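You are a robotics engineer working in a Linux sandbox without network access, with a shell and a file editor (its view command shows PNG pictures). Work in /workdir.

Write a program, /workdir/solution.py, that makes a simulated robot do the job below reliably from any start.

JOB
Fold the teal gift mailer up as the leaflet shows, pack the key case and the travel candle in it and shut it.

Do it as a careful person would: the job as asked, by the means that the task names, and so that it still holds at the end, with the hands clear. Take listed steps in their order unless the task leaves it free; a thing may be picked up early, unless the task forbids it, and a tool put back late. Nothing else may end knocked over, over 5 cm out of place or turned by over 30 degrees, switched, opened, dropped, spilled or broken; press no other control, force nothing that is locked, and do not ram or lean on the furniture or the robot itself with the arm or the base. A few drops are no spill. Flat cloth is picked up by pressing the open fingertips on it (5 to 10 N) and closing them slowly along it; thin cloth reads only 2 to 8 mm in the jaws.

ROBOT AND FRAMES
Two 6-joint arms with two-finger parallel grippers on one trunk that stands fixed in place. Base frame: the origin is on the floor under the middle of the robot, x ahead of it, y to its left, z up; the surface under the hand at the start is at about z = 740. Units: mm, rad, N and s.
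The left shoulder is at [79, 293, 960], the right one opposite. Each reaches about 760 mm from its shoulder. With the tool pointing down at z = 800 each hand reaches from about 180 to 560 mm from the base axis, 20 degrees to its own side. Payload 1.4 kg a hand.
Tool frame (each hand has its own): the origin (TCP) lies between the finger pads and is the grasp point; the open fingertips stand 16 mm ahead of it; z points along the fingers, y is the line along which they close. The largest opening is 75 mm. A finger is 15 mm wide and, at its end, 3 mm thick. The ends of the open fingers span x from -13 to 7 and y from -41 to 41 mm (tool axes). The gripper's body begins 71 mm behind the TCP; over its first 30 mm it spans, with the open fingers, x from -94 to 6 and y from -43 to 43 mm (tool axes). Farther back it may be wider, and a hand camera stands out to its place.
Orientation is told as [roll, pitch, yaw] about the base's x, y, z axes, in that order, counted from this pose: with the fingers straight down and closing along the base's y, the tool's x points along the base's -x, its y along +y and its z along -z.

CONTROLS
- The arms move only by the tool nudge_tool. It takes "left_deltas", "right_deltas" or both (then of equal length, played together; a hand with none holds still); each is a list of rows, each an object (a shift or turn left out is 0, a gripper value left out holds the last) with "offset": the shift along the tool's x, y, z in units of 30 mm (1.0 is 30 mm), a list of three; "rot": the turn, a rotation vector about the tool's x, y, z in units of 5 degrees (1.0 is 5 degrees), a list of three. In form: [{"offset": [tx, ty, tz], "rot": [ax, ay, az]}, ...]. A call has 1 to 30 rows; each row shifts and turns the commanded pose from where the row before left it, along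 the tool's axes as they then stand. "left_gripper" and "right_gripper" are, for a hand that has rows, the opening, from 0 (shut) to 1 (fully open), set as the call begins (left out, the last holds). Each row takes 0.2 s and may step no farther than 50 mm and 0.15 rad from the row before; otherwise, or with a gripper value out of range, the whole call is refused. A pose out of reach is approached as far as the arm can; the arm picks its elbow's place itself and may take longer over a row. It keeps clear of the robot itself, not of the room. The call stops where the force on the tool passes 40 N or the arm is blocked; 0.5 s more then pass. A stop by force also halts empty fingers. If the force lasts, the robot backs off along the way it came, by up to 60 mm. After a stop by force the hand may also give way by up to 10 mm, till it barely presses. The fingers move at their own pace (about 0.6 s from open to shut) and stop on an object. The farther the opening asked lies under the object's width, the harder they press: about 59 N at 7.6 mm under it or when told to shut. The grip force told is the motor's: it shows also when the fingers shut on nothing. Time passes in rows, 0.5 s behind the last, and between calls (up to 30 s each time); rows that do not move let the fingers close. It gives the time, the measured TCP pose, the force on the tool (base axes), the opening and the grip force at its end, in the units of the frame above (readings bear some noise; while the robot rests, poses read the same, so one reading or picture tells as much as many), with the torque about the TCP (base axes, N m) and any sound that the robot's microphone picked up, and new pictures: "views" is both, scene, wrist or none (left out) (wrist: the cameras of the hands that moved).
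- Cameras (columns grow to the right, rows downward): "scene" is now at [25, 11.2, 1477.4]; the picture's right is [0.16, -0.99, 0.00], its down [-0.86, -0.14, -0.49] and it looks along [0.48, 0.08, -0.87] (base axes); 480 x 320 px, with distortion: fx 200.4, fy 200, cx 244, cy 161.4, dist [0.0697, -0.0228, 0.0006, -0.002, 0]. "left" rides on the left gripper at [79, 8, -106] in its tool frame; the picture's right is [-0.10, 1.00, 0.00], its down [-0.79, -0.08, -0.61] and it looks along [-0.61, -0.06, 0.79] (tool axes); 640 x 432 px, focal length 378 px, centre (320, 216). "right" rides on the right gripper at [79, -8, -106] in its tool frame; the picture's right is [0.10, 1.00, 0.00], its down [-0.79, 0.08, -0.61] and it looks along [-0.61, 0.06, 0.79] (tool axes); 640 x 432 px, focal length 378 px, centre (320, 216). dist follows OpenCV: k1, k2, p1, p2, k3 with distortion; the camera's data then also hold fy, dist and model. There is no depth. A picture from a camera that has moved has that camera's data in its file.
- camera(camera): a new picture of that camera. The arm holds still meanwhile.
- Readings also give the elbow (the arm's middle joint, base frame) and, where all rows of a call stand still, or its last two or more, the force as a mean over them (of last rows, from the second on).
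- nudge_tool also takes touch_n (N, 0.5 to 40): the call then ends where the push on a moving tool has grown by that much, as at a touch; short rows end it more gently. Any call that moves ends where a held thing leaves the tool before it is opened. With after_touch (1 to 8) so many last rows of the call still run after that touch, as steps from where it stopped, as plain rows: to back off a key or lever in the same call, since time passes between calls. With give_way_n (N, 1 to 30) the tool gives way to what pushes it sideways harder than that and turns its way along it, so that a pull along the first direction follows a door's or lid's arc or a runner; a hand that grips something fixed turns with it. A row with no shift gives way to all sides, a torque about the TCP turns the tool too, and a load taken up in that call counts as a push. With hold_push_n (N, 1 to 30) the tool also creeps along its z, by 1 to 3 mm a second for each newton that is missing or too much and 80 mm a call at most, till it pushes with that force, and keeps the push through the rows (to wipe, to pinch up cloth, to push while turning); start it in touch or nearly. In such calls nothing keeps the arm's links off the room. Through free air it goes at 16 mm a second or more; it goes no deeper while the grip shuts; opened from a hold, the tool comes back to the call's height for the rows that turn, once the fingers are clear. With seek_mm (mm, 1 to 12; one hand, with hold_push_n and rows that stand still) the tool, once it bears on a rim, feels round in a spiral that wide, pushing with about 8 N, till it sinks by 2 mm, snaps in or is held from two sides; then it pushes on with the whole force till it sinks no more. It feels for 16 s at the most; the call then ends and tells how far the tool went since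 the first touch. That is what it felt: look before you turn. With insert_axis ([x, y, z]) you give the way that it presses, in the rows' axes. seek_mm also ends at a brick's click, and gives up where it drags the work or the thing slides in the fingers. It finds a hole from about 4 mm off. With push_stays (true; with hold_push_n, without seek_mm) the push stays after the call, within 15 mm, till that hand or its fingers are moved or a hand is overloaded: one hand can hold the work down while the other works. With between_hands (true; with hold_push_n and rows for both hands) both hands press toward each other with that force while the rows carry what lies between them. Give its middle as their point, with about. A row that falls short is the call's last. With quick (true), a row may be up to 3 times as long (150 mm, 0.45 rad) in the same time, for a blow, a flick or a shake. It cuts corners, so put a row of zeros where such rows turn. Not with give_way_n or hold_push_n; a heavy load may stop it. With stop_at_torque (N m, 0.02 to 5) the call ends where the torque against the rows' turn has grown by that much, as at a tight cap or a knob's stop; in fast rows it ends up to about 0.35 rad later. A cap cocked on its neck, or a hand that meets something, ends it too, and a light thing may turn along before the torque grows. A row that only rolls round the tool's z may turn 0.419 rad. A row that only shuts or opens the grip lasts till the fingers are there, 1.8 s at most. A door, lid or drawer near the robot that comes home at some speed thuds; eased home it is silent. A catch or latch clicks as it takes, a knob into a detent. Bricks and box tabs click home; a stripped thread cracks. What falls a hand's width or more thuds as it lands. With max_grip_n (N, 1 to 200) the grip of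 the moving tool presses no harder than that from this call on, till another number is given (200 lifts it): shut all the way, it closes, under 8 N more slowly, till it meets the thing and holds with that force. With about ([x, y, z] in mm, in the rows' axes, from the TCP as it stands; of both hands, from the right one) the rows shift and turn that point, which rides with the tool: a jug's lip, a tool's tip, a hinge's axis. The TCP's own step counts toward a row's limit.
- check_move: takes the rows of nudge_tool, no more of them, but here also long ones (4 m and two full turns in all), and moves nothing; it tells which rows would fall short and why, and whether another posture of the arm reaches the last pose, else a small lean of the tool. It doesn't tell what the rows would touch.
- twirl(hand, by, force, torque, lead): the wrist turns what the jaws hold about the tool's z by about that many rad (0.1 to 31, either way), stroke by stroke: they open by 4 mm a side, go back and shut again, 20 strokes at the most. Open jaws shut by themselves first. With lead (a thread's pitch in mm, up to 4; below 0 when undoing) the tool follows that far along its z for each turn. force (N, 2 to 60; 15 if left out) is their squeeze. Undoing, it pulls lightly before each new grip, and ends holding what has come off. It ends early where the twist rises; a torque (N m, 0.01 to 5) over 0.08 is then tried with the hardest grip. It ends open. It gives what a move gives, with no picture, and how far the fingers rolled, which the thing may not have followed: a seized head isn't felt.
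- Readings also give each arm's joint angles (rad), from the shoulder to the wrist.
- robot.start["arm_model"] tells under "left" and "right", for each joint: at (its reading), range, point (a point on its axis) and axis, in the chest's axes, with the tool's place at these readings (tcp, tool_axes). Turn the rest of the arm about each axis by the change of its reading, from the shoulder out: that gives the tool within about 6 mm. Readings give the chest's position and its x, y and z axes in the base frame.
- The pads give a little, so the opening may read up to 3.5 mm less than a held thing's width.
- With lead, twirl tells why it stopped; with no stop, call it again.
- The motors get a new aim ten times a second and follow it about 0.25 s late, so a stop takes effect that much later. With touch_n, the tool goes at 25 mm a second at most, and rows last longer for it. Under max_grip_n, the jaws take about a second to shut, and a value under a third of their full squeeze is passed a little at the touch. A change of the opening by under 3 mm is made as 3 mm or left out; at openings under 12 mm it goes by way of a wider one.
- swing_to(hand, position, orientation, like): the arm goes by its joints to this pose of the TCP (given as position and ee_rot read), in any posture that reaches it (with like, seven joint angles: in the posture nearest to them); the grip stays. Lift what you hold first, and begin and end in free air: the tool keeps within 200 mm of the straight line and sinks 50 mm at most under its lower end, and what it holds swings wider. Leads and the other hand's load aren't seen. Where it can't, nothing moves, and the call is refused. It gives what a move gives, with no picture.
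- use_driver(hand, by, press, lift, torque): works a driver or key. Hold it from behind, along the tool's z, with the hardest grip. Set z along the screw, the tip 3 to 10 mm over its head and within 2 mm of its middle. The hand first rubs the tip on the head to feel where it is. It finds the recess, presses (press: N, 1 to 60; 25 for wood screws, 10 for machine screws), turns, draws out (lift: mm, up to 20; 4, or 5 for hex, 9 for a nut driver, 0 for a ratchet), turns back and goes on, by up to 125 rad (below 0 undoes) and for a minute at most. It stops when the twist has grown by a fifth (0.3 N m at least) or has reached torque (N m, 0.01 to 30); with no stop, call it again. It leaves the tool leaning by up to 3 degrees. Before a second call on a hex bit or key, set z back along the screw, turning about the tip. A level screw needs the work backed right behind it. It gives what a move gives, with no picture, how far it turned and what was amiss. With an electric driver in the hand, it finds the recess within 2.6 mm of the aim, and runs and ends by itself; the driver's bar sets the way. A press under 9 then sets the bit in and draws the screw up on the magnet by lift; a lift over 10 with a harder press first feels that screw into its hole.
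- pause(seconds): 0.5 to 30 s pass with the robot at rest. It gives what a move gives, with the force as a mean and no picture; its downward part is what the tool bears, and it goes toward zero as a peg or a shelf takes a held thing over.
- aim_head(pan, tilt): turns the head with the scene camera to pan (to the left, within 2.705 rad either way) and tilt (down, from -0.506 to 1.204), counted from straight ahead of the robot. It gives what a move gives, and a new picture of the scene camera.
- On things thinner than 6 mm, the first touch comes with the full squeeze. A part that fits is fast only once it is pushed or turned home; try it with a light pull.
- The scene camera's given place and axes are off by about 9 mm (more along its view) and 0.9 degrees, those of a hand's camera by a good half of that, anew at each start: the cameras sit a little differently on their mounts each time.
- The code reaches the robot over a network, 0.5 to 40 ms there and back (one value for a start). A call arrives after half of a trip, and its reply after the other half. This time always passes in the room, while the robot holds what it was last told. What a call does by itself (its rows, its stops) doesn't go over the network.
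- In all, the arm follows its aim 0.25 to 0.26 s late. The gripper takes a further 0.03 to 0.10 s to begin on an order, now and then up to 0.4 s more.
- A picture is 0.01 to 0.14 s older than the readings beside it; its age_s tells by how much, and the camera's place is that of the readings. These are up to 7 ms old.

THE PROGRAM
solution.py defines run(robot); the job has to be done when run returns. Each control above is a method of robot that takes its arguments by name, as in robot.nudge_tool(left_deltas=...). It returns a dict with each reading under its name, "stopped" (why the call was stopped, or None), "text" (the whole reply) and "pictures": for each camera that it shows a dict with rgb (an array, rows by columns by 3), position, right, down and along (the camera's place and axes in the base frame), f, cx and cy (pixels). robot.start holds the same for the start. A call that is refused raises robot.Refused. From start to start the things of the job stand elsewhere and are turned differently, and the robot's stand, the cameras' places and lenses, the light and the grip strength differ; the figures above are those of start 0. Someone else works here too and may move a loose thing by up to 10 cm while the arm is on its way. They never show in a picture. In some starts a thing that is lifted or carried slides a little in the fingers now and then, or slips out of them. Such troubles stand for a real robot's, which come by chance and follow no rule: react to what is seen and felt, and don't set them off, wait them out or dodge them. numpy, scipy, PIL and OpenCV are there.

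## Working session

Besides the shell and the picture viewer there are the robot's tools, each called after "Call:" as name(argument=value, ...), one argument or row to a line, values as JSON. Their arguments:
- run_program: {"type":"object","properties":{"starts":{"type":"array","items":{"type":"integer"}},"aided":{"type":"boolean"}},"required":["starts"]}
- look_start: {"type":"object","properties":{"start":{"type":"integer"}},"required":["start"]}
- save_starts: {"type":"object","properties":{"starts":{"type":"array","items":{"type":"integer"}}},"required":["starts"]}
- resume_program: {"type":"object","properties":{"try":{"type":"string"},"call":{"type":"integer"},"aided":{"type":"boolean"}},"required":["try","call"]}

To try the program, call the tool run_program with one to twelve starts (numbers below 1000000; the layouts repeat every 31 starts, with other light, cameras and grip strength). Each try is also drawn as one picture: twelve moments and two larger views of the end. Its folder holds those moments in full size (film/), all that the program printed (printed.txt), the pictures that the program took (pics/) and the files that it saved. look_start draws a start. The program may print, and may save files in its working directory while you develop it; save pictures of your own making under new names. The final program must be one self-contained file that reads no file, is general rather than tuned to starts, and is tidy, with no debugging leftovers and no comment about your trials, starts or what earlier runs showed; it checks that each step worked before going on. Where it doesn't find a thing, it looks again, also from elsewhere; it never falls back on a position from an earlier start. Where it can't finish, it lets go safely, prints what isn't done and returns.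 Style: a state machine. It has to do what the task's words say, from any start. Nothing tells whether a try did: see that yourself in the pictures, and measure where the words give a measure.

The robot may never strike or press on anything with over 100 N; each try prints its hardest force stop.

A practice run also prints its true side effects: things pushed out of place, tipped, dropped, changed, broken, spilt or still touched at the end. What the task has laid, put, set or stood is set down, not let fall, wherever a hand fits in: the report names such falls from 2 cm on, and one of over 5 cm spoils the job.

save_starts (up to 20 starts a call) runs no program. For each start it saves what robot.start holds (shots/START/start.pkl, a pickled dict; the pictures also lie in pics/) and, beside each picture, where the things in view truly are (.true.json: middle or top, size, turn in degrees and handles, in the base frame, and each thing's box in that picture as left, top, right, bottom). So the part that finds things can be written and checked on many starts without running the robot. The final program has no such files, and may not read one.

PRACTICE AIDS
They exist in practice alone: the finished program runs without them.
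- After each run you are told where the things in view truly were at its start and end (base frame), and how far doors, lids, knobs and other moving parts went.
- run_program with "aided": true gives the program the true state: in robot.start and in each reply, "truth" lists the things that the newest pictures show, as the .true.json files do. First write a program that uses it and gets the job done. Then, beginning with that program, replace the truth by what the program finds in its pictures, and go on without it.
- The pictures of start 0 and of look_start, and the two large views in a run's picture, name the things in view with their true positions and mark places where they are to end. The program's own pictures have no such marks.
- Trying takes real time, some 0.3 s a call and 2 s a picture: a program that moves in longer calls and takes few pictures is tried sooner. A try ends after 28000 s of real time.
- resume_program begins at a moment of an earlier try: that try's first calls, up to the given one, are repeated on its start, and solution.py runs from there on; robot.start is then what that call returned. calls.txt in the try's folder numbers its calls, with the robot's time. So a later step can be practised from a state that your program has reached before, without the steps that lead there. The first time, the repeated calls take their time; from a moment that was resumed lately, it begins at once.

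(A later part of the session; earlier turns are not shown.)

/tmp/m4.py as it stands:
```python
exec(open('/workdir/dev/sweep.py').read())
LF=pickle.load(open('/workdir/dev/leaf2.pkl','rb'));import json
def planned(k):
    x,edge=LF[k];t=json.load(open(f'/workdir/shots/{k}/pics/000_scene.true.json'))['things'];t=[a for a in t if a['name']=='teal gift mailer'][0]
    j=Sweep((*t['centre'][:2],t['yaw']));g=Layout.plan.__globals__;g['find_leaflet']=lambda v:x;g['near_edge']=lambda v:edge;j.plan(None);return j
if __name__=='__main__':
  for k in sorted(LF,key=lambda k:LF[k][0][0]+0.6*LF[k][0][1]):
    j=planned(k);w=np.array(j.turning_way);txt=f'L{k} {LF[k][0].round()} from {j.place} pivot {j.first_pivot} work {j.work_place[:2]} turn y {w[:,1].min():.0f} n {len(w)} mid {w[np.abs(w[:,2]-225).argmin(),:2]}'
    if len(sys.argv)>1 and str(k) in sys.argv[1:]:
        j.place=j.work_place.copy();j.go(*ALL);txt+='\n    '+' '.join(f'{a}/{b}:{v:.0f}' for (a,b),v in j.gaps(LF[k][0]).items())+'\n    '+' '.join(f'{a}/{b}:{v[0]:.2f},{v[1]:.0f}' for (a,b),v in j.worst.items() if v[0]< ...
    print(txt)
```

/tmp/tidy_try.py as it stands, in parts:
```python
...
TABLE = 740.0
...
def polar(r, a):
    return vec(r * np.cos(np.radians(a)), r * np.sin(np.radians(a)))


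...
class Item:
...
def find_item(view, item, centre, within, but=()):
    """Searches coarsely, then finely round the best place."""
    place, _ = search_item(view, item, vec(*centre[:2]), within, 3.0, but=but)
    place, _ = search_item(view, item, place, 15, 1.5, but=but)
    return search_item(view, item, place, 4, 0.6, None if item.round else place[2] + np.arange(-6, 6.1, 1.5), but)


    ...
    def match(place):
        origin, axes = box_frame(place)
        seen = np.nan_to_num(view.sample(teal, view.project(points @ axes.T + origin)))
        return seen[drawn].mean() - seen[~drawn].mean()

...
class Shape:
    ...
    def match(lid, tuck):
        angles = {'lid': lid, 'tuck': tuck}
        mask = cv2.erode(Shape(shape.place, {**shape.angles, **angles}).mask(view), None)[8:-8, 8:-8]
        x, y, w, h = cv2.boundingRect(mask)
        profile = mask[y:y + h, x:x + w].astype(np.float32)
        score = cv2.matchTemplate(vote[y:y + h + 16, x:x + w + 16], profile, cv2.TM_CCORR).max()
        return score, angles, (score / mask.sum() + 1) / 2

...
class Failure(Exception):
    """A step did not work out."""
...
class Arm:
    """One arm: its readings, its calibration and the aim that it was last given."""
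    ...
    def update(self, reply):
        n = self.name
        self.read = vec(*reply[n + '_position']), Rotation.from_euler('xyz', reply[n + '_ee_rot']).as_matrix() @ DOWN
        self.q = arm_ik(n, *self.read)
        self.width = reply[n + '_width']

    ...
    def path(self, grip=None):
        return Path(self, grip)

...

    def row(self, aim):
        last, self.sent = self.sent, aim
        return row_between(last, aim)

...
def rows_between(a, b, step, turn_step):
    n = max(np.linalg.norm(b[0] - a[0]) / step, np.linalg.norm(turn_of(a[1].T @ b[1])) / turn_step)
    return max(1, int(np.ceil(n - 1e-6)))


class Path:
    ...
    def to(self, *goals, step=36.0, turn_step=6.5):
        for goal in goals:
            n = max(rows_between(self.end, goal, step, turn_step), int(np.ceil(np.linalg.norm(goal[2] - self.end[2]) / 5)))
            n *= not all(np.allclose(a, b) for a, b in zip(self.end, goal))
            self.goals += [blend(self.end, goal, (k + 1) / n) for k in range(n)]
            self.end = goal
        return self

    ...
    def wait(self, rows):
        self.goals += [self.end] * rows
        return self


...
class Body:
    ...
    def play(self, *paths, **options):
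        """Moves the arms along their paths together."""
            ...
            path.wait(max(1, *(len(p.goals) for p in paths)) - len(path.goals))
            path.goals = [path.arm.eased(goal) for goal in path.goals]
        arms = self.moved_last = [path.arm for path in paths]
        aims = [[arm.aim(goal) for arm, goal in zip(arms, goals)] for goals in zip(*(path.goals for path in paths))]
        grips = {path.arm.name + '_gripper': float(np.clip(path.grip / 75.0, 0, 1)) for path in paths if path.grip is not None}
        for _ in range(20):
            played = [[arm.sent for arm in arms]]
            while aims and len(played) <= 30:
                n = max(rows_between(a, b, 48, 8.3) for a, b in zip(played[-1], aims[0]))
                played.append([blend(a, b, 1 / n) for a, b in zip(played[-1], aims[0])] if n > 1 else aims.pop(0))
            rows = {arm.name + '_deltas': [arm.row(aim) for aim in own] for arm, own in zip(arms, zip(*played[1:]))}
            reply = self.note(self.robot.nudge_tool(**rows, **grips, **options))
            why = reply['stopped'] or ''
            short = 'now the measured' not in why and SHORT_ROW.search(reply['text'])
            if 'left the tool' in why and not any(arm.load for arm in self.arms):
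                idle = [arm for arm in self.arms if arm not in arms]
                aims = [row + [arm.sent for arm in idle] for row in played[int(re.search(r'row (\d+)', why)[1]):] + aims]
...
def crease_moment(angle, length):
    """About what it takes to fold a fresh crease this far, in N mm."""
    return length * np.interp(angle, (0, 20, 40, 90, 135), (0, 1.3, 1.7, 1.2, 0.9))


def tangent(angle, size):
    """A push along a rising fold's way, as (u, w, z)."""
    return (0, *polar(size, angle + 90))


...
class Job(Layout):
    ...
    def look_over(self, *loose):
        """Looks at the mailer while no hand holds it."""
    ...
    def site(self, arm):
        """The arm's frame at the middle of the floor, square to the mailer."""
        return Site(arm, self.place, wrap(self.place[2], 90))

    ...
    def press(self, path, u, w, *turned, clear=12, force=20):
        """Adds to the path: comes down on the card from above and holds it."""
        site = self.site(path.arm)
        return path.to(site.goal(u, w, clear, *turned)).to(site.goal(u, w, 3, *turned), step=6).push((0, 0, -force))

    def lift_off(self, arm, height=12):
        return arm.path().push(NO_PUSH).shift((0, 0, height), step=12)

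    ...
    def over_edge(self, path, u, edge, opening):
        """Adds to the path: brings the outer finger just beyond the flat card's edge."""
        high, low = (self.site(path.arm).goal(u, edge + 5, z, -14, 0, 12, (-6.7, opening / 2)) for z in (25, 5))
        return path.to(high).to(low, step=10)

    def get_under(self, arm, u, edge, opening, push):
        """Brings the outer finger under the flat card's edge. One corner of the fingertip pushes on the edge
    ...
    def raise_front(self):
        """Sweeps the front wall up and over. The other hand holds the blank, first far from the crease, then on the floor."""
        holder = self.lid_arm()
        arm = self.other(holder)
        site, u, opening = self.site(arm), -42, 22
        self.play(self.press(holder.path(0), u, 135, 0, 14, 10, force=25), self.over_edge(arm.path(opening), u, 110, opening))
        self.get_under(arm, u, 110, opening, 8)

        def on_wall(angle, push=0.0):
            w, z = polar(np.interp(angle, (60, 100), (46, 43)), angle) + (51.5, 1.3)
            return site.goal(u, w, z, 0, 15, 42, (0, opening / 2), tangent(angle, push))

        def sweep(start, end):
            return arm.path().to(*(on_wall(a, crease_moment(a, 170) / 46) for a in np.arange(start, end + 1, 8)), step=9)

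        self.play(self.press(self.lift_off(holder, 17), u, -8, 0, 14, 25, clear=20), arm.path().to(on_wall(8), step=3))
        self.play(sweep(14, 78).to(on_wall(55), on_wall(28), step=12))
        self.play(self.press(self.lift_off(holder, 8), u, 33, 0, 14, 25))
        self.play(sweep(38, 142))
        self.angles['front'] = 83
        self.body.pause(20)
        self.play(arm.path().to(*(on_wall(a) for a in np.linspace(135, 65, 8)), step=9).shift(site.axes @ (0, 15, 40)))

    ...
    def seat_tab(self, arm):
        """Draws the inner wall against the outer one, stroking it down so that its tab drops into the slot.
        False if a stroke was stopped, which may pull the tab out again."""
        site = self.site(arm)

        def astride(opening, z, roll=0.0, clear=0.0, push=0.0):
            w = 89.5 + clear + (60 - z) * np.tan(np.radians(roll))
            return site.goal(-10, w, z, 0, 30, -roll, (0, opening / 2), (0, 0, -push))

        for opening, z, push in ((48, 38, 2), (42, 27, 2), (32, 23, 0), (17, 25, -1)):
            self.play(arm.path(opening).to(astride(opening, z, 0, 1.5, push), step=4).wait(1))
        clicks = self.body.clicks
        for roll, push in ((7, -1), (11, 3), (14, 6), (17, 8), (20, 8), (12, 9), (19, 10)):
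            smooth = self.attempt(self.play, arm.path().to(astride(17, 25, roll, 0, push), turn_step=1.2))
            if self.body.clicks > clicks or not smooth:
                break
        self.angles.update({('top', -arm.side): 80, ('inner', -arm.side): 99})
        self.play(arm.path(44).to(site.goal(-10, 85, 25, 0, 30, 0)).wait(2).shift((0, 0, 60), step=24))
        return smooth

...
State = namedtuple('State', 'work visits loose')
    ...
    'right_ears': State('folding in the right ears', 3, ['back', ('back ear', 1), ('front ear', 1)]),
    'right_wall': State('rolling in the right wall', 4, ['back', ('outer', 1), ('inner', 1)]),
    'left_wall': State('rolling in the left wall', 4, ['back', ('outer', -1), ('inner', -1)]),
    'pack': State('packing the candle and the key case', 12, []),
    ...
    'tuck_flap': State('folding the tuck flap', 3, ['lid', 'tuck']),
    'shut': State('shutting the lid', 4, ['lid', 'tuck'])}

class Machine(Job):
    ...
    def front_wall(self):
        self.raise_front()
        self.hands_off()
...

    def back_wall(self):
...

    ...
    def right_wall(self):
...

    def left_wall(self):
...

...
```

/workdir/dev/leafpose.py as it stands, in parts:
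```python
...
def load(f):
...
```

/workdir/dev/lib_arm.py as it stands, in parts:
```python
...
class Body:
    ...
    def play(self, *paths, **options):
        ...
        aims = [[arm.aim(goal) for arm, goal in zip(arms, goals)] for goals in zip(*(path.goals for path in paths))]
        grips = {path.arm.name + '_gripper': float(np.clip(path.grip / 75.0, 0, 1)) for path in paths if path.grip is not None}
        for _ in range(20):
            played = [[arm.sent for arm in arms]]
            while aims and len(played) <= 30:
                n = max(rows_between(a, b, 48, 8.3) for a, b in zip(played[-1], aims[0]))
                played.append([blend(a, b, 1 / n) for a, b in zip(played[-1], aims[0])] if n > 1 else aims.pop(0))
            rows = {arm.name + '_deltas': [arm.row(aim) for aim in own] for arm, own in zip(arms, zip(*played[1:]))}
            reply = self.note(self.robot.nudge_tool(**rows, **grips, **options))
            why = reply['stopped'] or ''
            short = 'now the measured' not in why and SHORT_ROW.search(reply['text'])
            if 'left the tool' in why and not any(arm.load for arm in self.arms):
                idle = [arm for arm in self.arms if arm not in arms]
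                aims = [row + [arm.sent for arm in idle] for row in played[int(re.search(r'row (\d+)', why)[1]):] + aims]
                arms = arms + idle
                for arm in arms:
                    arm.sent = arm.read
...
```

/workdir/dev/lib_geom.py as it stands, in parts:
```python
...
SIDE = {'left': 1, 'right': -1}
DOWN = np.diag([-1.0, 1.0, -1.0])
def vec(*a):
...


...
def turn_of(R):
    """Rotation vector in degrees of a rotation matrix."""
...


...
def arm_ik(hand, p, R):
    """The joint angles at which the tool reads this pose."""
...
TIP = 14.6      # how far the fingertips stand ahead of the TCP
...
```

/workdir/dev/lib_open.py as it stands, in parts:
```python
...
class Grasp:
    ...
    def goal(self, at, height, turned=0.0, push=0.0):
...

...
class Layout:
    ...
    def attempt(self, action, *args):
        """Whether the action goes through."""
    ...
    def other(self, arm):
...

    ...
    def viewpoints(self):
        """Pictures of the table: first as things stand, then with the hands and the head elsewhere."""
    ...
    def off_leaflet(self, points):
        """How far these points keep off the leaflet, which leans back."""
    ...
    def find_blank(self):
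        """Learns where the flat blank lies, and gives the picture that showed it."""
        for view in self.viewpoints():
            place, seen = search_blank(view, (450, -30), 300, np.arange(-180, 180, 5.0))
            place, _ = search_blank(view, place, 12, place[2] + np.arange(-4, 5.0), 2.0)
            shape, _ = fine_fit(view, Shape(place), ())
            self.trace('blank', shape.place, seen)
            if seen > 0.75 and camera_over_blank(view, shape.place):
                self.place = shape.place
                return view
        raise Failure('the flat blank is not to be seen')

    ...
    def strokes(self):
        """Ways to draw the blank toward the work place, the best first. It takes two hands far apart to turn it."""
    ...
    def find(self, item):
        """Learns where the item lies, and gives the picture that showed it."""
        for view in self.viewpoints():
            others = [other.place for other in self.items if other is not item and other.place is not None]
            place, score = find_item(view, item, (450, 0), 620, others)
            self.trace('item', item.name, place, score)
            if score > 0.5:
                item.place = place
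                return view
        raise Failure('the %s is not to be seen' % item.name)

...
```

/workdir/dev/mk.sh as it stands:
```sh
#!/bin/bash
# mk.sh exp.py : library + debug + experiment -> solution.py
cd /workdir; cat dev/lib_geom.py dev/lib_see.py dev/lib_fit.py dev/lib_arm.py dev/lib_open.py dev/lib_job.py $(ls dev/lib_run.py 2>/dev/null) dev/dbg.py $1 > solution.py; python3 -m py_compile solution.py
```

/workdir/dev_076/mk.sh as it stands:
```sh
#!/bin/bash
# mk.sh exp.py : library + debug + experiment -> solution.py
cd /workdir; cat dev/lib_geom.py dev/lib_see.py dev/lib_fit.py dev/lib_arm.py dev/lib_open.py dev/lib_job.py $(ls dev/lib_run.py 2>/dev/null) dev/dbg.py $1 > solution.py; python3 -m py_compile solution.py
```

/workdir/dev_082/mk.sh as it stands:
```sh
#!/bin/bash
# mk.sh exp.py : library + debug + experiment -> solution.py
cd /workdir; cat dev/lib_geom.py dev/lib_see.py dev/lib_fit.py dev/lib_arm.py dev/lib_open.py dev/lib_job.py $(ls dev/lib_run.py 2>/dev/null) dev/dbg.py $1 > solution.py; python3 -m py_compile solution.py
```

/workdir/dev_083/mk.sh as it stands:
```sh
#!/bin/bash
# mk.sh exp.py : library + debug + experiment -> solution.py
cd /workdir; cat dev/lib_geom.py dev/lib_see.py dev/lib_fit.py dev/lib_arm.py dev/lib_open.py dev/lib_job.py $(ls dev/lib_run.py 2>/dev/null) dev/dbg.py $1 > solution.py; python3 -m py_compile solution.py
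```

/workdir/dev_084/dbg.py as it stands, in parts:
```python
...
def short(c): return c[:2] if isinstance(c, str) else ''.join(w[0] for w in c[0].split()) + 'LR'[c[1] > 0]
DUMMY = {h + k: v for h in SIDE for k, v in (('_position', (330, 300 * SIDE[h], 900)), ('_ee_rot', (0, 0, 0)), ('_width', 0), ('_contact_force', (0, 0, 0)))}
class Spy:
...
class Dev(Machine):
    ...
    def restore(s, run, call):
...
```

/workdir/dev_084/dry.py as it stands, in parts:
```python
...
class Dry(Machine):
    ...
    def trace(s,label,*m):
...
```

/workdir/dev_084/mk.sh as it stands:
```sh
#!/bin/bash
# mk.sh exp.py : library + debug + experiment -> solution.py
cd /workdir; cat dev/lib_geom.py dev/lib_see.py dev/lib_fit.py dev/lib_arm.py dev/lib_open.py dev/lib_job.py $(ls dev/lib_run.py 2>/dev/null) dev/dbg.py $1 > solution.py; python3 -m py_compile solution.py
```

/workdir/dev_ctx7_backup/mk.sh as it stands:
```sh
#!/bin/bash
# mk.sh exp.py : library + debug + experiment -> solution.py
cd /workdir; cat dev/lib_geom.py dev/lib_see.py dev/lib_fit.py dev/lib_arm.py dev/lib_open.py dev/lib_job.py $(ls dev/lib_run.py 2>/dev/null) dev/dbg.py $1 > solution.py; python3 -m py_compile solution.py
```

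```bash
cd /workdir && cat > /tmp/t1.py <<'E'
exec(open('/workdir/dev/dry.py').read())
import glob
tip=lambda g:g[0]+TIP*g[1][:,2]
from collections import Counter
C=Counter()
for R_ in ('083','087','089'):
  for d in sorted(glob.glob(f'/workdir/runs/{R_}_start*')):
    L,P=pickle.load(open(d+'/log.pkl','rb'));T=open(d+'/trace.txt').read().split('\n');L={e['n']:e for e in L}
    line='';first=True
    for t in T:
        if t.startswith('==') and 'wall' in t:
            if line: print(d[14:],line)
            line=''
        m=re.match(r'(\d+) \d+s roll (\d+) ',t)
        if m:
            e=L[int(m[1])];r=e['reply'];h='left' if 'left_deltas' in e['kw'] else 'right'
            rd=vec(*r[h+'_position']);off=np.linalg.norm(rd-e['arms'][h]['sent'][0])
            s='LR'[h=='right'];i=re.search(rf'i{s}=(\d+)',t)
            line+=f" {m[2]}:{off:.0f}mm/{i[1] if i else '?'}"+('B' if r.get('stopped') else '')+('*' if 'click' in str(r.get('heard','')) else '')
    if line: print(d[14:],line)
E
python3 /tmp/t1.py
```

```text
083_start35  7:13mm/100 11:28mm/105 14:38mm/108 17:43mm/106 20:43mm/103 12:14mm/? 19:38mm/101
083_start35  7:5mm/101 11:20mm/107 14:31mm/108 17:37mm/103 20:37mm/100*
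083_start36  7:2mm/97 11:15mm/106 14:25mm/109 17:31mm/101*
083_start36  7:3mm/111 11:14mm/106 14:26mm/108 17:32mm/103 20:31mm/100*
083_start37  7:5mm/96 11:20mm/101 14:30mm/107 17:36mm/104 20:35mm/102 12:23mm/?*
083_start37  7:2mm/96 11:18mm/104 14:30mm/108 17:35mm/104 20:35mm/101*
083_start38  7:2mm/100 11:18mm/108 14:29mm/103 17:36mm/101*
083_start38  7:5mm/95 11:23mm/96 14:35mm/107 17:42mm/106 20:41mm/101*
083_start41  7:2mm/96 11:18mm/106 14:31mm/? 17:36mm/103 20:36mm/101*
083_start41  7:2mm/100 11:19mm/108 14:30mm/108 17:38mm/103 20:37mm/100*
083_start44  7:2mm/99 11:15mm/107 14:27mm/109 17:33mm/101*
083_start44  7:3mm/97 11:16mm/108 14:27mm/109 17:34mm/101*
083_start46  7:2mm/102 11:18mm/105 14:30mm/108 17:36mm/107 20:35mm/101*
083_start46  7:3mm/99 11:17mm/101 14:27mm/107 17:33mm/109 20:32mm/103 12:19mm/100 19:25mm/99*
083_start47  7:4mm/98 11:22mm/100 14:26mm/? 17:39mm/101 20:39mm/100*
083_start47  7:3mm/96 11:16mm/107 14:26mm/102 17:33mm/101*
083_start48  7:3mm/98 11:19mm/104 14:31mm/109 17:22mm/? 20:37mm/101*
083_start48  7:3mm/97 11:18mm/98 14:29mm/108 17:34mm/100*
083_start49  7:2mm/96 11:19mm/100 14:30mm/108 17:37mm/105 20:36mm/101*
083_start49  7:4mm/95 11:16mm/104 14:27mm/109 17:34mm/106 20:33mm/101*
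083_start54  7:3mm/98 11:15mm/103 14:19mm/103*
083_start54  7:4mm/100 11:23mm/102 14:35mm/108 17:42mm/112 20:42mm/111 12:27mm/102 19:35mm/101*
083_start60  7:2mm/97 11:30mm/? 14:27mm/105 17:34mm/101*
083_start60  7:3mm/99 11:13mm/107 14:24mm/109 17:30mm/102 20:30mm/100*
087_start32  7:3mm/99 11:15mm/108 14:26mm/104 17:31mm/? 20:32mm/101*
087_start32  7:3mm/96 11:19mm/104 14:30mm/108 17:36mm/103 20:35mm/101*
087_start39  7:5mm/98 11:16mm/106 14:27mm/109 17:33mm/105 20:33mm/103 12:23mm/? 19:30mm/102
087_start39  7:5mm/106 11:19mm/108 14:30mm/109 17:36mm/100*
087_start45  7:4mm/101 11:21mm/105 14:32mm/108 17:38mm/105 20:38mm/102 12:23mm/?
087_start45  7:3mm/97 11:18mm/103 14:29mm/108 17:36mm/104 20:35mm/101*
087_start50  7:3mm/96 11:21mm/? 14:32mm/109 17:39mm/107 20:38mm/101*
087_start50  7:3mm/96 11:16mm/105 14:24mm/100*
087_start51  7:4mm/98 11:13mm/107 14:23mm/108 17:29mm/102 20:29mm/100*
087_start51  7:3mm/107 11:12mm/102 14:22mm/99*
087_start58  7:3mm/102 11:20mm/104 14:32mm/107 17:38mm/104 20:37mm/103 12:20mm/? 19:30mm/101*
087_start58  7:2mm/106 11:18mm/107 14:27mm/100*
087_start61  7:6mm/100 11:13mm/105 14:26mm/109 17:33mm/109 20:32mm/109 12:36mm/? 19:27mm/108
087_start61  7:3mm/102 11:16mm/108 14:28mm/105 17:35mm/101*
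087_start66  7:1mm/104 11:14mm/109 14:24mm/110 17:30mm/109 20:30mm/109 12:30mm/? 19:22mm/109
087_start66  7:2mm/96 11:21mm/102 14:32mm/106 17:39mm/110 20:36mm/101*
087_start68  7:2mm/105 11:16mm/106 14:27mm/108 17:32mm/103 20:32mm/101*
087_start68  7:2mm/97 11:16mm/104 14:25mm/110 17:31mm/100*
087_start72  7:3mm/97 11:43mm/? 14:28mm/108 17:35mm/102 20:35mm/101*
087_start72  7:4mm/93 11:15mm/103 14:27mm/109 17:35mm/101*
087_start79  7:4mm/97 11:16mm/107 14:21mm/? 17:22mm/? 20:33mm/106 12:22mm/? 19:31mm/104
087_start79  7:6mm/96 11:23mm/102 14:34mm/108 17:39mm/104 20:38mm/100*
087_start91  7:2mm/97 11:19mm/106 14:20mm/? 17:35mm/105 20:35mm/101*
087_start91  7:2mm/95 11:18mm/105 14:28mm/109 17:35mm/104 20:35mm/100*
089_start31  7:5mm/102 11:16mm/103 14:28mm/108 17:34mm/106 20:34mm/105 12:27mm/? 19:26mm/103
089_start31  7:5mm/99 11:11mm/107 14:25mm/109 17:32mm/102 20:32mm/101*
089_start33  7:4mm/97 11:32mm/? 14:28mm/103 17:35mm/101*
089_start33  7:8mm/98 11:10mm/108 14:22mm/107 17:29mm/101 20:29mm/100*
089_start34  7:3mm/97 11:15mm/? 14:28mm/109 17:34mm/104 20:44mm/113B
089_start34  7:3mm/99 11:18mm/106 14:30mm/108 17:36mm/106 20:35mm/103 12:25mm/? 19:39mm/107B
089_start34  7:2mm/102 11:18mm/108 14:29mm/105 17:36mm/105 20:46mm/114B
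089_start34  7:2mm/104 11:19mm/105 14:31mm/108 17:38mm/106 20:38mm/103 12:26mm/? 19:37mm/102
089_start34  7:5mm/98 11:12mm/108 14:23mm/109 17:29mm/107 20:29mm/104 12:24mm/100
089_start39  7:3mm/99 11:18mm/107 14:29mm/105 17:36mm/101*
089_start39  7:4mm/102 11:17mm/109 14:28mm/101 17:34mm/100*
089_start42  7:4mm/97 11:28mm/? 14:29mm/104 17:35mm/103 20:35mm/101 12:28mm/? 19:27mm/102
089_start42  7:3mm/94 11:20mm/107 14:32mm/109 17:38mm/102 20:49mm/111B
089_start42  7:4mm/100 11:23mm/103 14:35mm/108 17:40mm/101 20:40mm/101*
089_start58  7:2mm/99 11:13mm/106 14:20mm/108 17:27mm/108 20:27mm/106 12:21mm/106 19:26mm/?
089_start58  7:4mm/97 11:23mm/99 14:35mm/108 17:41mm/104 20:40mm/101*
089_start61  7:3mm/93 11:20mm/102 14:24mm/? 17:38mm/104 20:38mm/101*
089_start61  7:4mm/94 11:16mm/107 14:28mm/110 17:33mm/100*
089_start66  7:3mm/93 11:17mm/104 14:26mm/108 17:31mm/104 20:31mm/101*
089_start66  7:4mm/96 11:21mm/105 14:31mm/109 17:37mm/101 20:36mm/100*
089_start67  7:2mm/100 11:14mm/108 14:25mm/110 17:30mm/105 20:31mm/104 12:28mm/? 19:31mm/110B
089_start67  7:3mm/103 11:16mm/107 14:27mm/109 17:34mm/107 20:33mm/106 12:26mm/? 19:27mm/106
089_start67  7:2mm/98 11:13mm/107 14:24mm/102 17:31mm/101*
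089_start69  7:3mm/99 11:18mm/105 14:30mm/108 17:36mm/106 20:35mm/104 12:24mm/? 19:26mm/102
089_start69  7:4mm/96 11:16mm/104 14:28mm/108 17:35mm/103 20:34mm/101*
089_start72  7:5mm/100 11:22mm/104 14:33mm/108 17:39mm/105 20:39mm/101*
089_start72  7:3mm/100 11:21mm/102 14:33mm/108 17:38mm/105 20:38mm/100*
```

```bash
cd /workdir && cat > /tmp/t2.py <<'E'
exec(open('/workdir/dev/dry.py').read())
import glob
out=[]
for R_ in ('083','087','089'):
  for d in sorted(glob.glob(f'/workdir/runs/{R_}_start*')):
    L,P=pickle.load(open(d+'/log.pkl','rb'));T=open(d+'/trace.txt').read().split('\n');st=[(int(t.split()[1]),t.split()[2]) for t in T if t.startswith('==')]
    lab={int(t.split()[0]):' '.join(t.split()[2:4]) for t in T if t and t.split()[0].isdigit()}
    for i,e in enumerate(L):
        if e['name']!='nudge_tool':continue
        r=e['reply'];why=r.get('stopped') or ''
        for h in SIDE:
            if h+'_deltas' not in e['kw']:continue
            rd=vec(*r[h+'_position']),Rotation.from_euler('xyz',r[h+'_ee_rot']).as_matrix()@DOWN;s=e['arms'][h]['sent']
            dq=arm_ik(h,*rd)-arm_ik(h,*s)
            if not why: out.append((d[14:],e['n'],lab.get(e['n'],''),np.linalg.norm(rd[0]-s[0]),np.linalg.norm(turn_of(rd[1].T@s[1])),dq,np.linalg.norm(r[h+'_contact_force'])))
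            elif 'blocked' in why and h in why and 'wall' in [s for n,s in st if n<e['n']][-1]: print(d[14:],e['n'],r['text'][:330].replace('\n',' | '))
print(len(out))
for k,name in ((3,'mm'),(4,'deg')):
    print(name,[(o[2][:10],round(o[k])) for o in sorted(out,key=lambda o:-o[k])[:14]])
for j in range(6): print('j',j+1,[(o[2][:10],round(float(o[5][j]),2)) for o in sorted(out,key=lambda o:-abs(o[5][j]))[:8]])
ro=[o for o in out if o[2].startswith('roll 20')]
print('roll20',np.abs([o[5] for o in ro]).max(0).round(3).tolist(),np.percentile([o[4] for o in ro],[0,50,100]),np.percentile([o[6] for o in ro],[0,50,100]))
E
python3 /tmp/t2.py
```

```text
089_start34 172 time: 389.5 | left_position: [478.0, 97.1, 849.0] | left_ee_rot: [0.135, -1.063, -1.674] | left_contact_force: [0.2, 3.4, 0.0] | left_ft_torque: [-0.48, 0.02, -0.24] | left_width: 2.4 | left_grasp_force: 32.5 | left_joint angles: [0.19, 0.63, 0.0, 1.761, 0.342, 0.553, -1.175] | left_elbow: [232.0, 267.0, 1172.8] | right_position: [407.1, -65.5, 7
089_start34 208 time: 450.7 | left_position: [479.2, 102.1, 857.4] | left_ee_rot: [0.163, -1.096, -1.675] | left_contact_force: [0.9, 0.8, 0.1] | left_ft_torque: [-0.13, -0.05, -0.08] | left_width: 2.4 | left_grasp_force: 33.4 | left_joint angles: [0.171, 0.6, 0.0, 1.796, 0.291, 0.525, -1.141] | left_elbow: [227.0, 271.0, 1177.8] | right_position: [402.9, -65.0,
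089_start34 240 time: 505.8 | left_position: [479.6, 105.4, 854.8] | left_ee_rot: [0.148, -1.093, -1.631] | left_contact_force: [0.1, 3.1, -0.2] | left_ft_torque: [-0.48, -0.03, -0.21] | left_width: 2.4 | left_grasp_force: 31.8 | left_joint angles: [0.166, 0.59, 0.0, 1.831, 0.234, 0.541, -1.094] | left_elbow: [223.7, 271.9, 1179.0] | right_position: [420.0, -62.
089_start42 249 time: 500.5 | left_position: [403.4, 64.3, 785.2] | left_ee_rot: [0.187, -0.539, -0.07] | left_contact_force: [0.0, 3.0, 4.3] | left_ft_torque: [-1.51, -0.08, -0.37] | left_width: 13.2 | left_grasp_force: 43.6 | left_joint angles: [0.728, 0.621, 0.0, 1.859, 0.335, 2.044, 0.63] | left_elbow: [189.9, 184.0, 1175.0] | right_position: [482.0, -92.8, 
089_start67 192 time: 421.4 | left_position: [481.8, 85.2, 856.2] | left_ee_rot: [0.092, -1.079, -1.642] | left_contact_force: [-0.7, 2.5, -1.4] | left_ft_torque: [-0.38, -0.03, -0.21] | left_width: 2.4 | left_grasp_force: 34.5 | left_joint angles: [0.211, 0.644, 0.0, 1.712, 0.361, 0.543, -1.133] | left_elbow: [234.1, 262.9, 1171.0] | right_position: [408.1, -85
13008
mm [('', 142), ('', 139), ('', 136), ('', 134), ('', 133), ('', 133), ('', 132), ('held fr=82', 130), ('held fr=82', 129), ('', 129), ('', 128), ('', 128), ('held fr=79', 128), ('', 126)]
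deg [('held fr=82', 23), ('held fr=81', 23), ('wall held', 23), ('held fr=82', 23), ('held fr=82', 23), ('', 23), ('held fr=82', 23), ('held fr=82', 23), ('wall held', 22), ('held fr=80', 22), ('', 22), ('held fr=81', 22), ('held fr=79', 22), ('held fr=82', 22)]
j 1 [('', -0.06), ('', -0.05), ('over [-44.', -0.04), ('tuck over', 0.03), ('', -0.03), ('tuck over', 0.03), ('tuck over', 0.03), ('', -0.03)]
j 2 [('', -0.15), ('', -0.15), ('', -0.15), ('', -0.14), ('', -0.14), ('', -0.14), ('', -0.14), ('', -0.14)]
j 3 [('', -0.1), ('', -0.09), ('', 0.09), ('', -0.09), ('', -0.09), ('', -0.08), ('', -0.08), ('', -0.08)]
j 4 [('wall held', -0.26), ('wall held', -0.26), ('wall held', -0.26), ('wall held', -0.25), ('wall held', -0.25), ('wall held', -0.25), ('wall held', -0.25), ('wall held', -0.24)]
j 5 [('', -0.14), ('', -0.14), ('', -0.14), ('', -0.13), ('pressed 21', 0.13), ('held fr=12', -0.13), ('pressed 21', 0.13), ('', -0.13)]
j 6 [('', 0.05), ('tuck over', 0.04), ('', 0.04), ('', 0.04), ('', 0.04), ('', 0.04), ('', 0.04), ('', 0.04)]
roll20 [0.017, 0.075, 0.024, 0.052, 0.041, 0.035] [4.8 6.2 8.5] [ 9.4 11.6 16.8]
```

```bash
cd /workdir && rm -rf dev_089 && mkdir dev_089 && cp dev/lib_*.py dev_089/ && python3 - <<'E'
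import re
def sub(f,a,b):
    s=open(f).read(); assert s.count(a)==1,(f,a,s.count(a)); open(f,'w').write(s.replace(a,b))
# 1 front wall
s=open('dev/lib_job.py').read()
a=s.index("        site, u, opening = self.site(arm), -42, 22\n"); b=s.index("        self.angles['front'] = 83\n")
s=s[:a]+'''        site, u, flat = self.site(arm), -42, self.angles['front'] < 20
        opening = 22 if flat else 0

        def on_wall(angle, push=0.0):
            w, z = polar(np.interp(angle, (60, 90, 110, 130), (46, 43, 43, 46)), angle) + (51.5, 1.3)
            return site.goal(u, w, z, 0, 15, 42, (0, opening / 2), tangent(angle, push))

        def sweep(angles, stiff_from):
            pushes = crease_moment(angles, 170) / 43 * np.clip((angles - stiff_from) / 40 + 1, 0, 1)
            return arm.path().to(*map(on_wall, angles, pushes), step=9)

        if flat:
            self.play(self.press(holder.path(0), u, 135, 0, 14, 10, force=25), self.over_edge(arm.path(opening), u, 110, opening))
            self.get_under(arm, u, 110, opening, 8)
            self.play(self.press(self.lift_off(holder, 17), u, -8, 0, 14, 25, clear=20), arm.path().to(on_wall(8), step=3))
            self.trace('held')
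            self.play(sweep(np.linspace(14, 78, 9), 0).to(on_wall(55), on_wall(28), step=12))
            self.trace('half')
            self.play(self.press(self.lift_off(holder, 8), u, 33, 0, 14, 25))
        else:
            self.play(self.press(holder.path(0), u, 33, 0, 14, 25), arm.path(0).to(site.goal(u, 135, 9, 0, 15, 42), on_wall(14)))
        self.play(sweep(np.linspace(38, 142, 14), max(70, self.angles['front'] + 50)).to(on_wall(144, 5.5)))
'''+s[b:]
a=s.index("        for opening, z, push in ((48, 38, 2)"); b=s.index("        self.angles.update({('top', -arm.side): 80")
s=s[:a]+'''        def strokes(*last):
            self.play(arm.path(17).to(astride(17, 25, 0, 1.5, -1), step=4).wait(1))
            for roll, push in ((7, -1), (11, 3), (14, 6), (17, 8), *last):
                if self.body.clicks == clicks:
                    self.play(arm.path().to(astride(17, 25, roll, 0, push), turn_step=1.2))
                    self.trace('roll', roll, site.tip((0, -8.5)), arm.width)

        for opening, z, push in ((48, 38, 2), (42, 27, 2), (32, 23, 0)):
            self.play(arm.path(opening).to(astride(opening, z, 0, 1.5, push), step=4).wait(1))
            self.trace('closing', site.tip((0, -opening / 2)), arm.width)
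        clicks = self.body.clicks
        smooth = self.attempt(strokes, (20, 8), (12, 9), (19, 10)) or self.attempt(strokes, (12, 9))
'''+s[b:]
s=s.replace("False if a stroke was stopped, which may pull the tab out again.","A stroke that is stopped may pull the tab out again; False if the strokes do not go through.")
open('dev/lib_job.py','w').write(s)
# 2 joint steps
sub('dev/lib_arm.py',"n = max(rows_between(a, b, 48, 8.3) for a, b in zip(played[-1], aims[0]))","n = max(map(Arm.rows_needed, arms, played[-1], aims[0]))")
sub('dev/lib_arm.py','''    def row(self, aim):
''','''    def rows_needed(self, a, b):
        """How many rows it takes from one aim to the next, so that neither the tool nor a joint goes too fast."""
        swing = np.abs(arm_ik(self.name, *a) - arm_ik(self.name, *b)).max()
        return max(rows_between(a, b, 48, 8.3), int(np.ceil(swing / 0.2)))

    def row(self, aim):
''')
# 4 items
sub('dev/lib_open.py','''        for view in self.viewpoints():
            others = [other.place for other in self.items if other is not item and other.place is not None]
            place, score = find_item(view, item, (450, 0), 620, others)
''','''        others = [other.place for other in self.items if other is not item and other.place is not None]
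        for view in self.viewpoints():
            found = [find_item(view, item, (480, y), 300, others) for y in (-330, 0, 330)]
            place, score = max(((place, score * (self.off_leaflet(vec((*place[:2], TABLE))) > 0)) for place, score in found),
                               key=lambda result: result[1])
''')
sub('dev/lib_run.py',"State('rolling in the right wall', 4,","State('rolling in the right wall', 6,")
sub('dev/lib_run.py',"State('rolling in the left wall', 4,","State('rolling in the left wall', 6,")
sub('dev/lib_run.py',"State('shutting the lid', 4,","State('shutting the lid', 6,")
E
python3 dev/tidy.py /tmp/tidy_try.py; cat dev/tidy.py | head -40; tail -20 dev/dry.py
```

```text
unknown names set() | lines 1924 | longest 130
# python3 dev/tidy.py [out] : the library without its trace lines -> the final solution.py
import ast, sys, builtins
out = sys.argv[1] if len(sys.argv) > 1 else '/workdir/solution.py'
src = ''.join(open('/workdir/dev/lib_%s.py' % f).read() for f in ('geom', 'see', 'fit', 'arm', 'open', 'job', 'run'))
src = '\n'.join(l for l in src.split('\n') if not l.strip().startswith('self.trace('))
src = src.replace('''except self.mishaps as trouble:
            return False''', '''except self.mishaps:
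            return False''')
src = src.rstrip('\n') + '\n\n\ndef run(robot):\n    Machine(robot).run()\n'
assert 'trace' not in src and 'truth' not in src and 'open(' not in src
tree = ast.parse(src)
loads = {n.id for n in ast.walk(tree) if isinstance(n, ast.Name) and isinstance(n.ctx, ast.Load)}
attrs = {n.attr for n in ast.walk(tree) if isinstance(n, ast.Attribute) and isinstance(n.ctx, ast.Load)}
strings = {n.value for n in ast.walk(tree) if isinstance(n, ast.Constant) and isinstance(n.value, str)}
known = set(dir(builtins))
for n in ast.walk(tree):
    if isinstance(n, (ast.FunctionDef, ast.ClassDef)):
        known.add(n.name)
        if n.name not in loads | attrs | strings and not n.name.startswith('__') and n.name != 'run': print('unused', n.name)
    if isinstance(n, ast.Name) and isinstance(n.ctx, ast.Store): known.add(n.id)
    if isinstance(n, ast.arg): known.add(n.arg)
    if isinstance(n, ast.alias): known.add(n.asname or n.name); (n.asname or n.name) in loads or print('unused import', n.name)
    if isinstance(n, ast.ExceptHandler) and n.name: known.add(n.name)
    if isinstance(n, ast.Attribute) and isinstance(n.ctx, ast.Store) and n.attr not in attrs: print('unused attribute', n.attr)
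    if isinstance(n, ast.FunctionDef):
        used = {m.id for m in ast.walk(n) if isinstance(m, ast.Name) and isinstance(m.ctx, ast.Load)}
        made = {m.id for m in ast.walk(n) if isinstance(m, ast.Name) and isinstance(m.ctx, ast.Store)} | {a.arg for a in n.args.args}
        if made - used - {'_', 'self'}: print('unused in', n.name, made - used - {'_', 'self'})
for n in tree.body:
    if isinstance(n, ast.Assign):
        for t in ast.walk(n.targets[0]):
            if isinstance(t, ast.Name) and t.id not in loads: print('unused constant', t.id)
print('unknown names', loads - known, '| lines', src.count('\n'), '| longest', max(map(len, src.split('\n'))))
open(out, 'w').write(src)

SHOTS=[]
def draw(j,goals=None,label='',views=((0,15),(90,8),(0,89)),size=330,sc=0.72):
    """orthographic pictures (azimuth from the robot's side, elevation) of box and hands"""
    o,A=box_frame(j.place);polys=[]
    for n,(R,t) in panel_frames(j.angles).items():
        P=(np.c_[PANELS[n][3],np.full(len(PANELS[n][3]),1.3)]@R.T+t)@A.T+o;polys.append((P,(120,110,20),True))
    for a,col in ((j.left,(60,60,220)),(j.right,(60,160,60))):
        g=(goals or {}).get(a,a.goal)
        for h in hand_hulls(a.width):polys.append((h@g[1].T+g[0],col,False))
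    ims=[]
    for az,el in views:
        V=rot_z(az)@rot_y(el);im=np.full((size,size,3),255,'uint8');c=o+(0,0,90)
        for P,col,fill in polys:
            q=(P-c)@V;uv=np.round((np.c_[-q[:,1],-q[:,2]]*sc+size/2)*4).astype('i4')
            if not fill:uv=cv2.convexHull(uv)
            ov=im.copy();cv2.fillPoly(ov,[uv],col,shift=2);im=cv2.addWeighted(ov,0.13,im,0.87,0);cv2.polylines(im,[uv],True,col,1,cv2.LINE_AA,2)
        ims.append(im)
    im=np.vstack(ims);cv2.putText(im,label,(3,14),0,0.5,(0,0,0),1);SHOTS.append(im)
def save_shots():cv2.imwrite('/workdir/v/a.png',np.hstack(SHOTS))
```

```bash
cd /workdir && python3 - <<'E'
s=open('dev/lib_open.py').read()
a=s.index("            place, score = max(((place, score * (self.off_leaflet"); b=s.index("        raise Failure('the %s is not to be seen' % item.name)")
s=s[:a]+'''            scores = [score - 0.15 * (self.off_leaflet(vec((*place[:2], TABLE))) == 0) for place, score in found]
            self.trace('item', item.name, found[np.argmax(scores)][0], max(scores))
            if max(scores) > 0.5:
                item.place = found[np.argmax(scores)][0]
                return view
'''+s[b:]
open('dev/lib_open.py','w').write(s)
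E
python3 dev/tidy.py /tmp/tidy_try.py; cat > dev/y.py <<'E'
def experiment(j):
    j.restore('089_start85',105); j.look_over('front'); j.front_wall(); j.back_wall()
E
bash dev/mk.sh dev/y.py; sed -n 100,108p runs/089_start85/calls.txt | cut -c1-120; timeout 500 python3 /tmp/m4.py 8 | grep -A2 "^L8 "
```

```text
unknown names set() | lines 1923 | longest 130
100 195.2 s nudge_tool
101 197.1 s nudge_tool
102 198.0 s nudge_tool
103 200.0 s nudge_tool
104 202.1 s nudge_tool
105 204.0 s nudge_tool
106 204.0 s camera
107 208.6 s nudge_tool
108 209.3 s nudge_tool
L8 [482.  48. -10.] from [ 348. -123.  126.] pivot [ 463. -170.] work [ 478. -110.] turn y -215 n 38 mid [ 420. -215.]
    front_wall/l:6 turn_round/box:10 left_ears/box:10 left_ears/l:5 right_ears/box:10 right_wall/box:10 left_wall/box:10 left_wing/box:10 right_wing/box:10 tuck_flap/box:10 tuck_flap/l:-3
    right_wall/r:0.62,208 left_wall/r:0.14,255 left_wall/l:0.14,262 left_wing/r:0.28,203 right_wing/l:0.58,203 tuck_flap/r:0.35,205 tuck_flap/l:0.15,315 shut/l:0.10,231 shut/r:0.14,344
```

Call:
resume_program(
  try="089_start85",
  call=105,
  aided=true,
)

```text
start 85: the program ran to its end; ended at 302 s after 22 calls; force stops 0; side effects: none; picture: runs/090_start85/film.png
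truly, at the start (base frame, mm): teal gift mailer middle [513.0, -48.0, 741.0], turned 49.0 degrees; key case middle [422.0, 293.0, 748.0], turned -88.0 degrees; teal gift mailer inside top [510.0, -46.0, 743.0], turned 49.0 degrees; travel candle middle [692.0, -271.0, 749.0], turned 175.0 degrees; teal gift mailer tuck flap middle [335.0, 107.0, 741.0], turned to -0.0 degrees (shut 90.0, open 0.0); teal gift mailer lid middle [392.0, 57.0, 741.0], turned to -0.0 degrees (shut 90.0, open 0.0); teal gift mailer left lid wing middle [327.0, -17.0, 741.0], turned to 0.0 degrees (shut 90.0, open 0.0); teal gift mailer right lid wing middle [457.0, 131.0, 741.0], turned to 0.0 degrees (shut 90.0, open 0.0); teal gift mailer back wall middle [452.0, 5.0, 741.0], turned to -0.0 degrees (shut 90.0, open 0.0); teal gift mailer left back ear middle [382.0, -77.0, 741.0], turned to 0.0 degrees (shut 90.0, open 0.0); teal gift mailer right back ear middle [524.0, 85.0, 741.0], turned to 0.0 degrees (shut 90.0, open 0.0); teal gift mailer left outer wall middle [435.0, -137.0, 741.0], turned to -0.0 degrees (shut 90.0, open 0.0); teal gift mailer right outer wall middle [591.0, 40.0, 741.0], turned to -0.0 degrees (shut 90.0, open 0.0); teal gift mailer left wall top middle [413.0, -162.0, 741.0], turned to -0.0 degrees (shut 90.0, open 0.0); teal gift mailer right wall top middle [612.0, 65.0, 741.0], turned to -0.0 degrees (shut 90.0, open 0.0); teal gift mailer left inner wall middle [392.0, -186.0, 741.0], turned to -0.0 degrees (shut 90.0, open 0.0)
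truly, at the end (base frame, mm): teal gift mailer middle [493.0, -31.0, 742.0], turned 179.0 degrees; key case middle [422.0, 293.0, 748.0], turned -88.0 degrees; teal gift mailer inside top [493.0, -35.0, 743.0], turned 179.0 degrees; travel candle middle [406.0, -399.0, 749.0], turned 175.0 degrees; teal gift mailer tuck flap middle [491.0, -111.0, 924.0], turned to 1.5 degrees (shut 90.0, open 0.0); teal gift mailer right lid wing middle [393.0, -99.0, 849.0], turned to 0.3 degrees (shut 90.0, open 0.0); teal gift mailer lid middle [492.0, -101.0, 849.0], turned to 1.4 degrees (shut 90.0, open 0.0); teal gift mailer right front ear middle [386.0, 26.0, 769.0], turned to -0.8 degrees (shut 90.0, open 0.0); teal gift mailer right back ear middle [384.0, -86.0, 769.0], turned to -1.2 degrees (shut 90.0, open 0.0); teal gift mailer front wall middle [494.0, 24.0, 771.0], turned to 83.6 degrees (shut 90.0, open 0.0); teal gift mailer back wall middle [492.0, -88.0, 771.0], turned to 79.9 degrees (shut 90.0, open 0.0); teal gift mailer left lid wing middle [590.0, -102.0, 849.0], turned to 0.1 degrees (shut 90.0, open 0.0); teal gift mailer left front ear middle [601.0, 22.0, 769.0], turned to -0.8 degrees (shut 90.0, open 0.0); teal gift mailer left back ear middle [599.0, -90.0, 769.0], turned to -1.2 degrees (shut 90.0, open 0.0); teal gift mailer right outer wall middle [375.0, -29.0, 742.0], turned to -0.0 degrees (shut 90.0, open 0.0); teal gift mailer right wall top middle [342.0, -29.0, 741.0], turned to -0.0 degrees (shut 90.0, open 0.0)
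truly, parts that move: teal gift mailer tuck flap turns from 90 (shut) to 0 (open) degrees: -0 at the start, -0 to 2.1 on the way, 1.5 at the end; teal gift mailer lid turns from 90 (shut) to 0 (open) degrees: -0 at the start, -0 to 13.1 on the way, 1.4 at the end; teal gift mailer left lid wing turns from 90 (shut) to 0 (open) degrees: 0 at the start, 0 to 0.1 on the way, 0.1 at the end; teal gift mailer right lid wing turns from 90 (shut) to 0 (open) degrees: 0 at the start, 0 to 0.3 on the way, 0.3 at the end; teal gift mailer back wall turns from 90 (shut) to 0 (open) degrees: -0 at the start, -0 to 137.3 on the way, 79.9 at the end; teal gift mailer left back ear turns from 90 (shut) to 0 (open) degrees: 0 at the start, -1.2 to 0.1 on the way, -1.2 at the end; teal gift mailer right back ear turns from 90 (shut) to 0 (open) degrees: 0 at the start, -3.8 to 0.1 on the way, -1.2 at the end; teal gift mailer left outer wall turns from 90 (shut) to 0 (open) degrees: -0 at the start, -0 to -0 on the way, 0 at the end
```

```bash
cd /workdir && cut -c1-150 runs/090_start85/trace.txt; cat > dev/y.py <<'E'
def experiment(j):
    j.restore('089_start34',138); j.right_wall(); j.left_wall()
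E
bash dev/mk.sh dev/y.py
```

```text
106 204s fit [ 479.8  -25.3 -180.3] 0.92 69  | [491. -32. 179.] 
108 213s over [-47.3  23.1  26.6] fr=138 feL=-6 feR=-6 | [491.6 -32.4 179.1] 
110 236s free fr=84 | [491.8 -32.4 179. ] 
112 239s fit [ 480.8  -24.7 -180.4] 0.95 82 fr=84 | [492.  -31.7 178.9] 
119 257s under [-23.9 256.3  16.3] fr=84 ba=3 li=3 | [492.  -31.6 179. ] 
120 262s up fr=84 ba=25 | [492.  -31.4 179. ] 
122 269s held fr=84 ba=25 | [492.  -31.2 178.7] 
123 273s over [ -24.4 -107.   114.2] fr=84 ba=136 li=13 tu=2 | [492.  -31.2 178.7] 
125 297s free fr=84 ba=80 | [492.  -30.7 178.9] 
127 302s fit [ 481.5  -24.3 -180.3] 0.89 79 fr=84 ba=80 | [492.8 -31.4 179. ] 
```

Call:
resume_program(
  try="089_start34",
  call=138,
  aided=true,
)

```text
start 34: the program ran to its end; ended at 500 s after 104 calls; force stops 0; side effects: none; picture: runs/091_start34/film.png
truly, at the start (base frame, mm): teal gift mailer middle [376.0, -16.0, 741.0], turned -82.0 degrees; key case middle [475.0, 291.0, 748.0], turned -176.0 degrees; teal gift mailer inside top [380.0, -15.0, 743.0], turned -82.0 degrees; travel candle middle [473.0, -322.0, 749.0], turned -135.0 degrees; teal gift mailer left wall top middle [354.0, 133.0, 741.0], turned to -0.0 degrees (shut 90.0, open 0.0); teal gift mailer left inner wall middle [349.0, 165.0, 741.0], turned to -0.0 degrees (shut 90.0, open 0.0); teal gift mailer left outer wall middle [359.0, 101.0, 741.0], turned to -0.0 degrees (shut 90.0, open 0.0); teal gift mailer left front ear middle [282.0, 79.0, 741.0], turned to -0.0 degrees (shut 90.0, open 0.0); teal gift mailer left back ear middle [439.0, 102.0, 741.0], turned to 0.0 degrees (shut 90.0, open 0.0); teal gift mailer front wall middle [296.0, -28.0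, 741.0], turned to 0.0 degrees (shut 90.0, open 0.0); teal gift mailer back wall middle [456.0, -4.0, 741.0], turned to -0.0 degrees (shut 90.0, open 0.0); teal gift mailer left lid wing middle [520.0, 105.0, 741.0], turned to 0.0 degrees (shut 90.0, open 0.0); teal gift mailer lid middle [535.0, 7.0, 741.0], turned to -0.0 degrees (shut 90.0, open 0.0); teal gift mailer right front ear middle [313.0, -134.0, 741.0], turned to -0.0 degrees (shut 90.0, open 0.0); teal gift mailer right outer wall middle [393.0, -133.0, 741.0], turned to -0.0 degrees (shut 90.0, open 0.0); teal gift mailer right back ear middle [470.0, -111.0, 741.0], turned to 0.0 degrees (shut 90.0, open 0.0)
truly, at the end (base frame, mm): teal gift mailer middle [421.0, 3.0, 741.0], turned -91.0 degrees; key case middle [475.0, 291.0, 748.0], turned -176.0 degrees; teal gift mailer inside top [425.0, 3.0, 743.0], turned -91.0 degrees; travel candle middle [398.0, -388.0, 749.0], turned -135.0 degrees
truly, parts that move: teal gift mailer left wall top turns from 90 (shut) to 0 (open) degrees: -0 at the start, -0.1 to 99 on the way, 93.3 at the end; teal gift mailer left inner wall turns from 90 (shut) to 0 (open) degrees: -0 at the start, -0 to 112 on the way, 86 at the end; teal gift mailer left outer wall turns from 90 (shut) to 0 (open) degrees: -0 at the start, -0 to 90.4 on the way, 89.5 at the end; teal gift mailer left front ear turns from 90 (shut) to 0 (open) degrees: -0 at the start, -6.5 to 149.4 on the way, 89.4 at the end; teal gift mailer left back ear turns from 90 (shut) to 0 (open) degrees: 0 at the start, -1.2 to 141.2 on the way, 89.4 at the end; teal gift mailer front wall turns from 90 (shut) to 0 (open) degrees: 0 at the start, 0 to 138 on the way, 89.3 at the end; teal gift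 mailer back wall turns from 90 (shut) to 0 (open) degrees: -0 at the start, -0 to 137.4 on the way, 89.2 at the end; teal gift mailer left lid wing turns from 90 (shut) to 0 (open) degrees: 0 at the start, -0.3 to 0.5 on the way, 0.5 at the end
```

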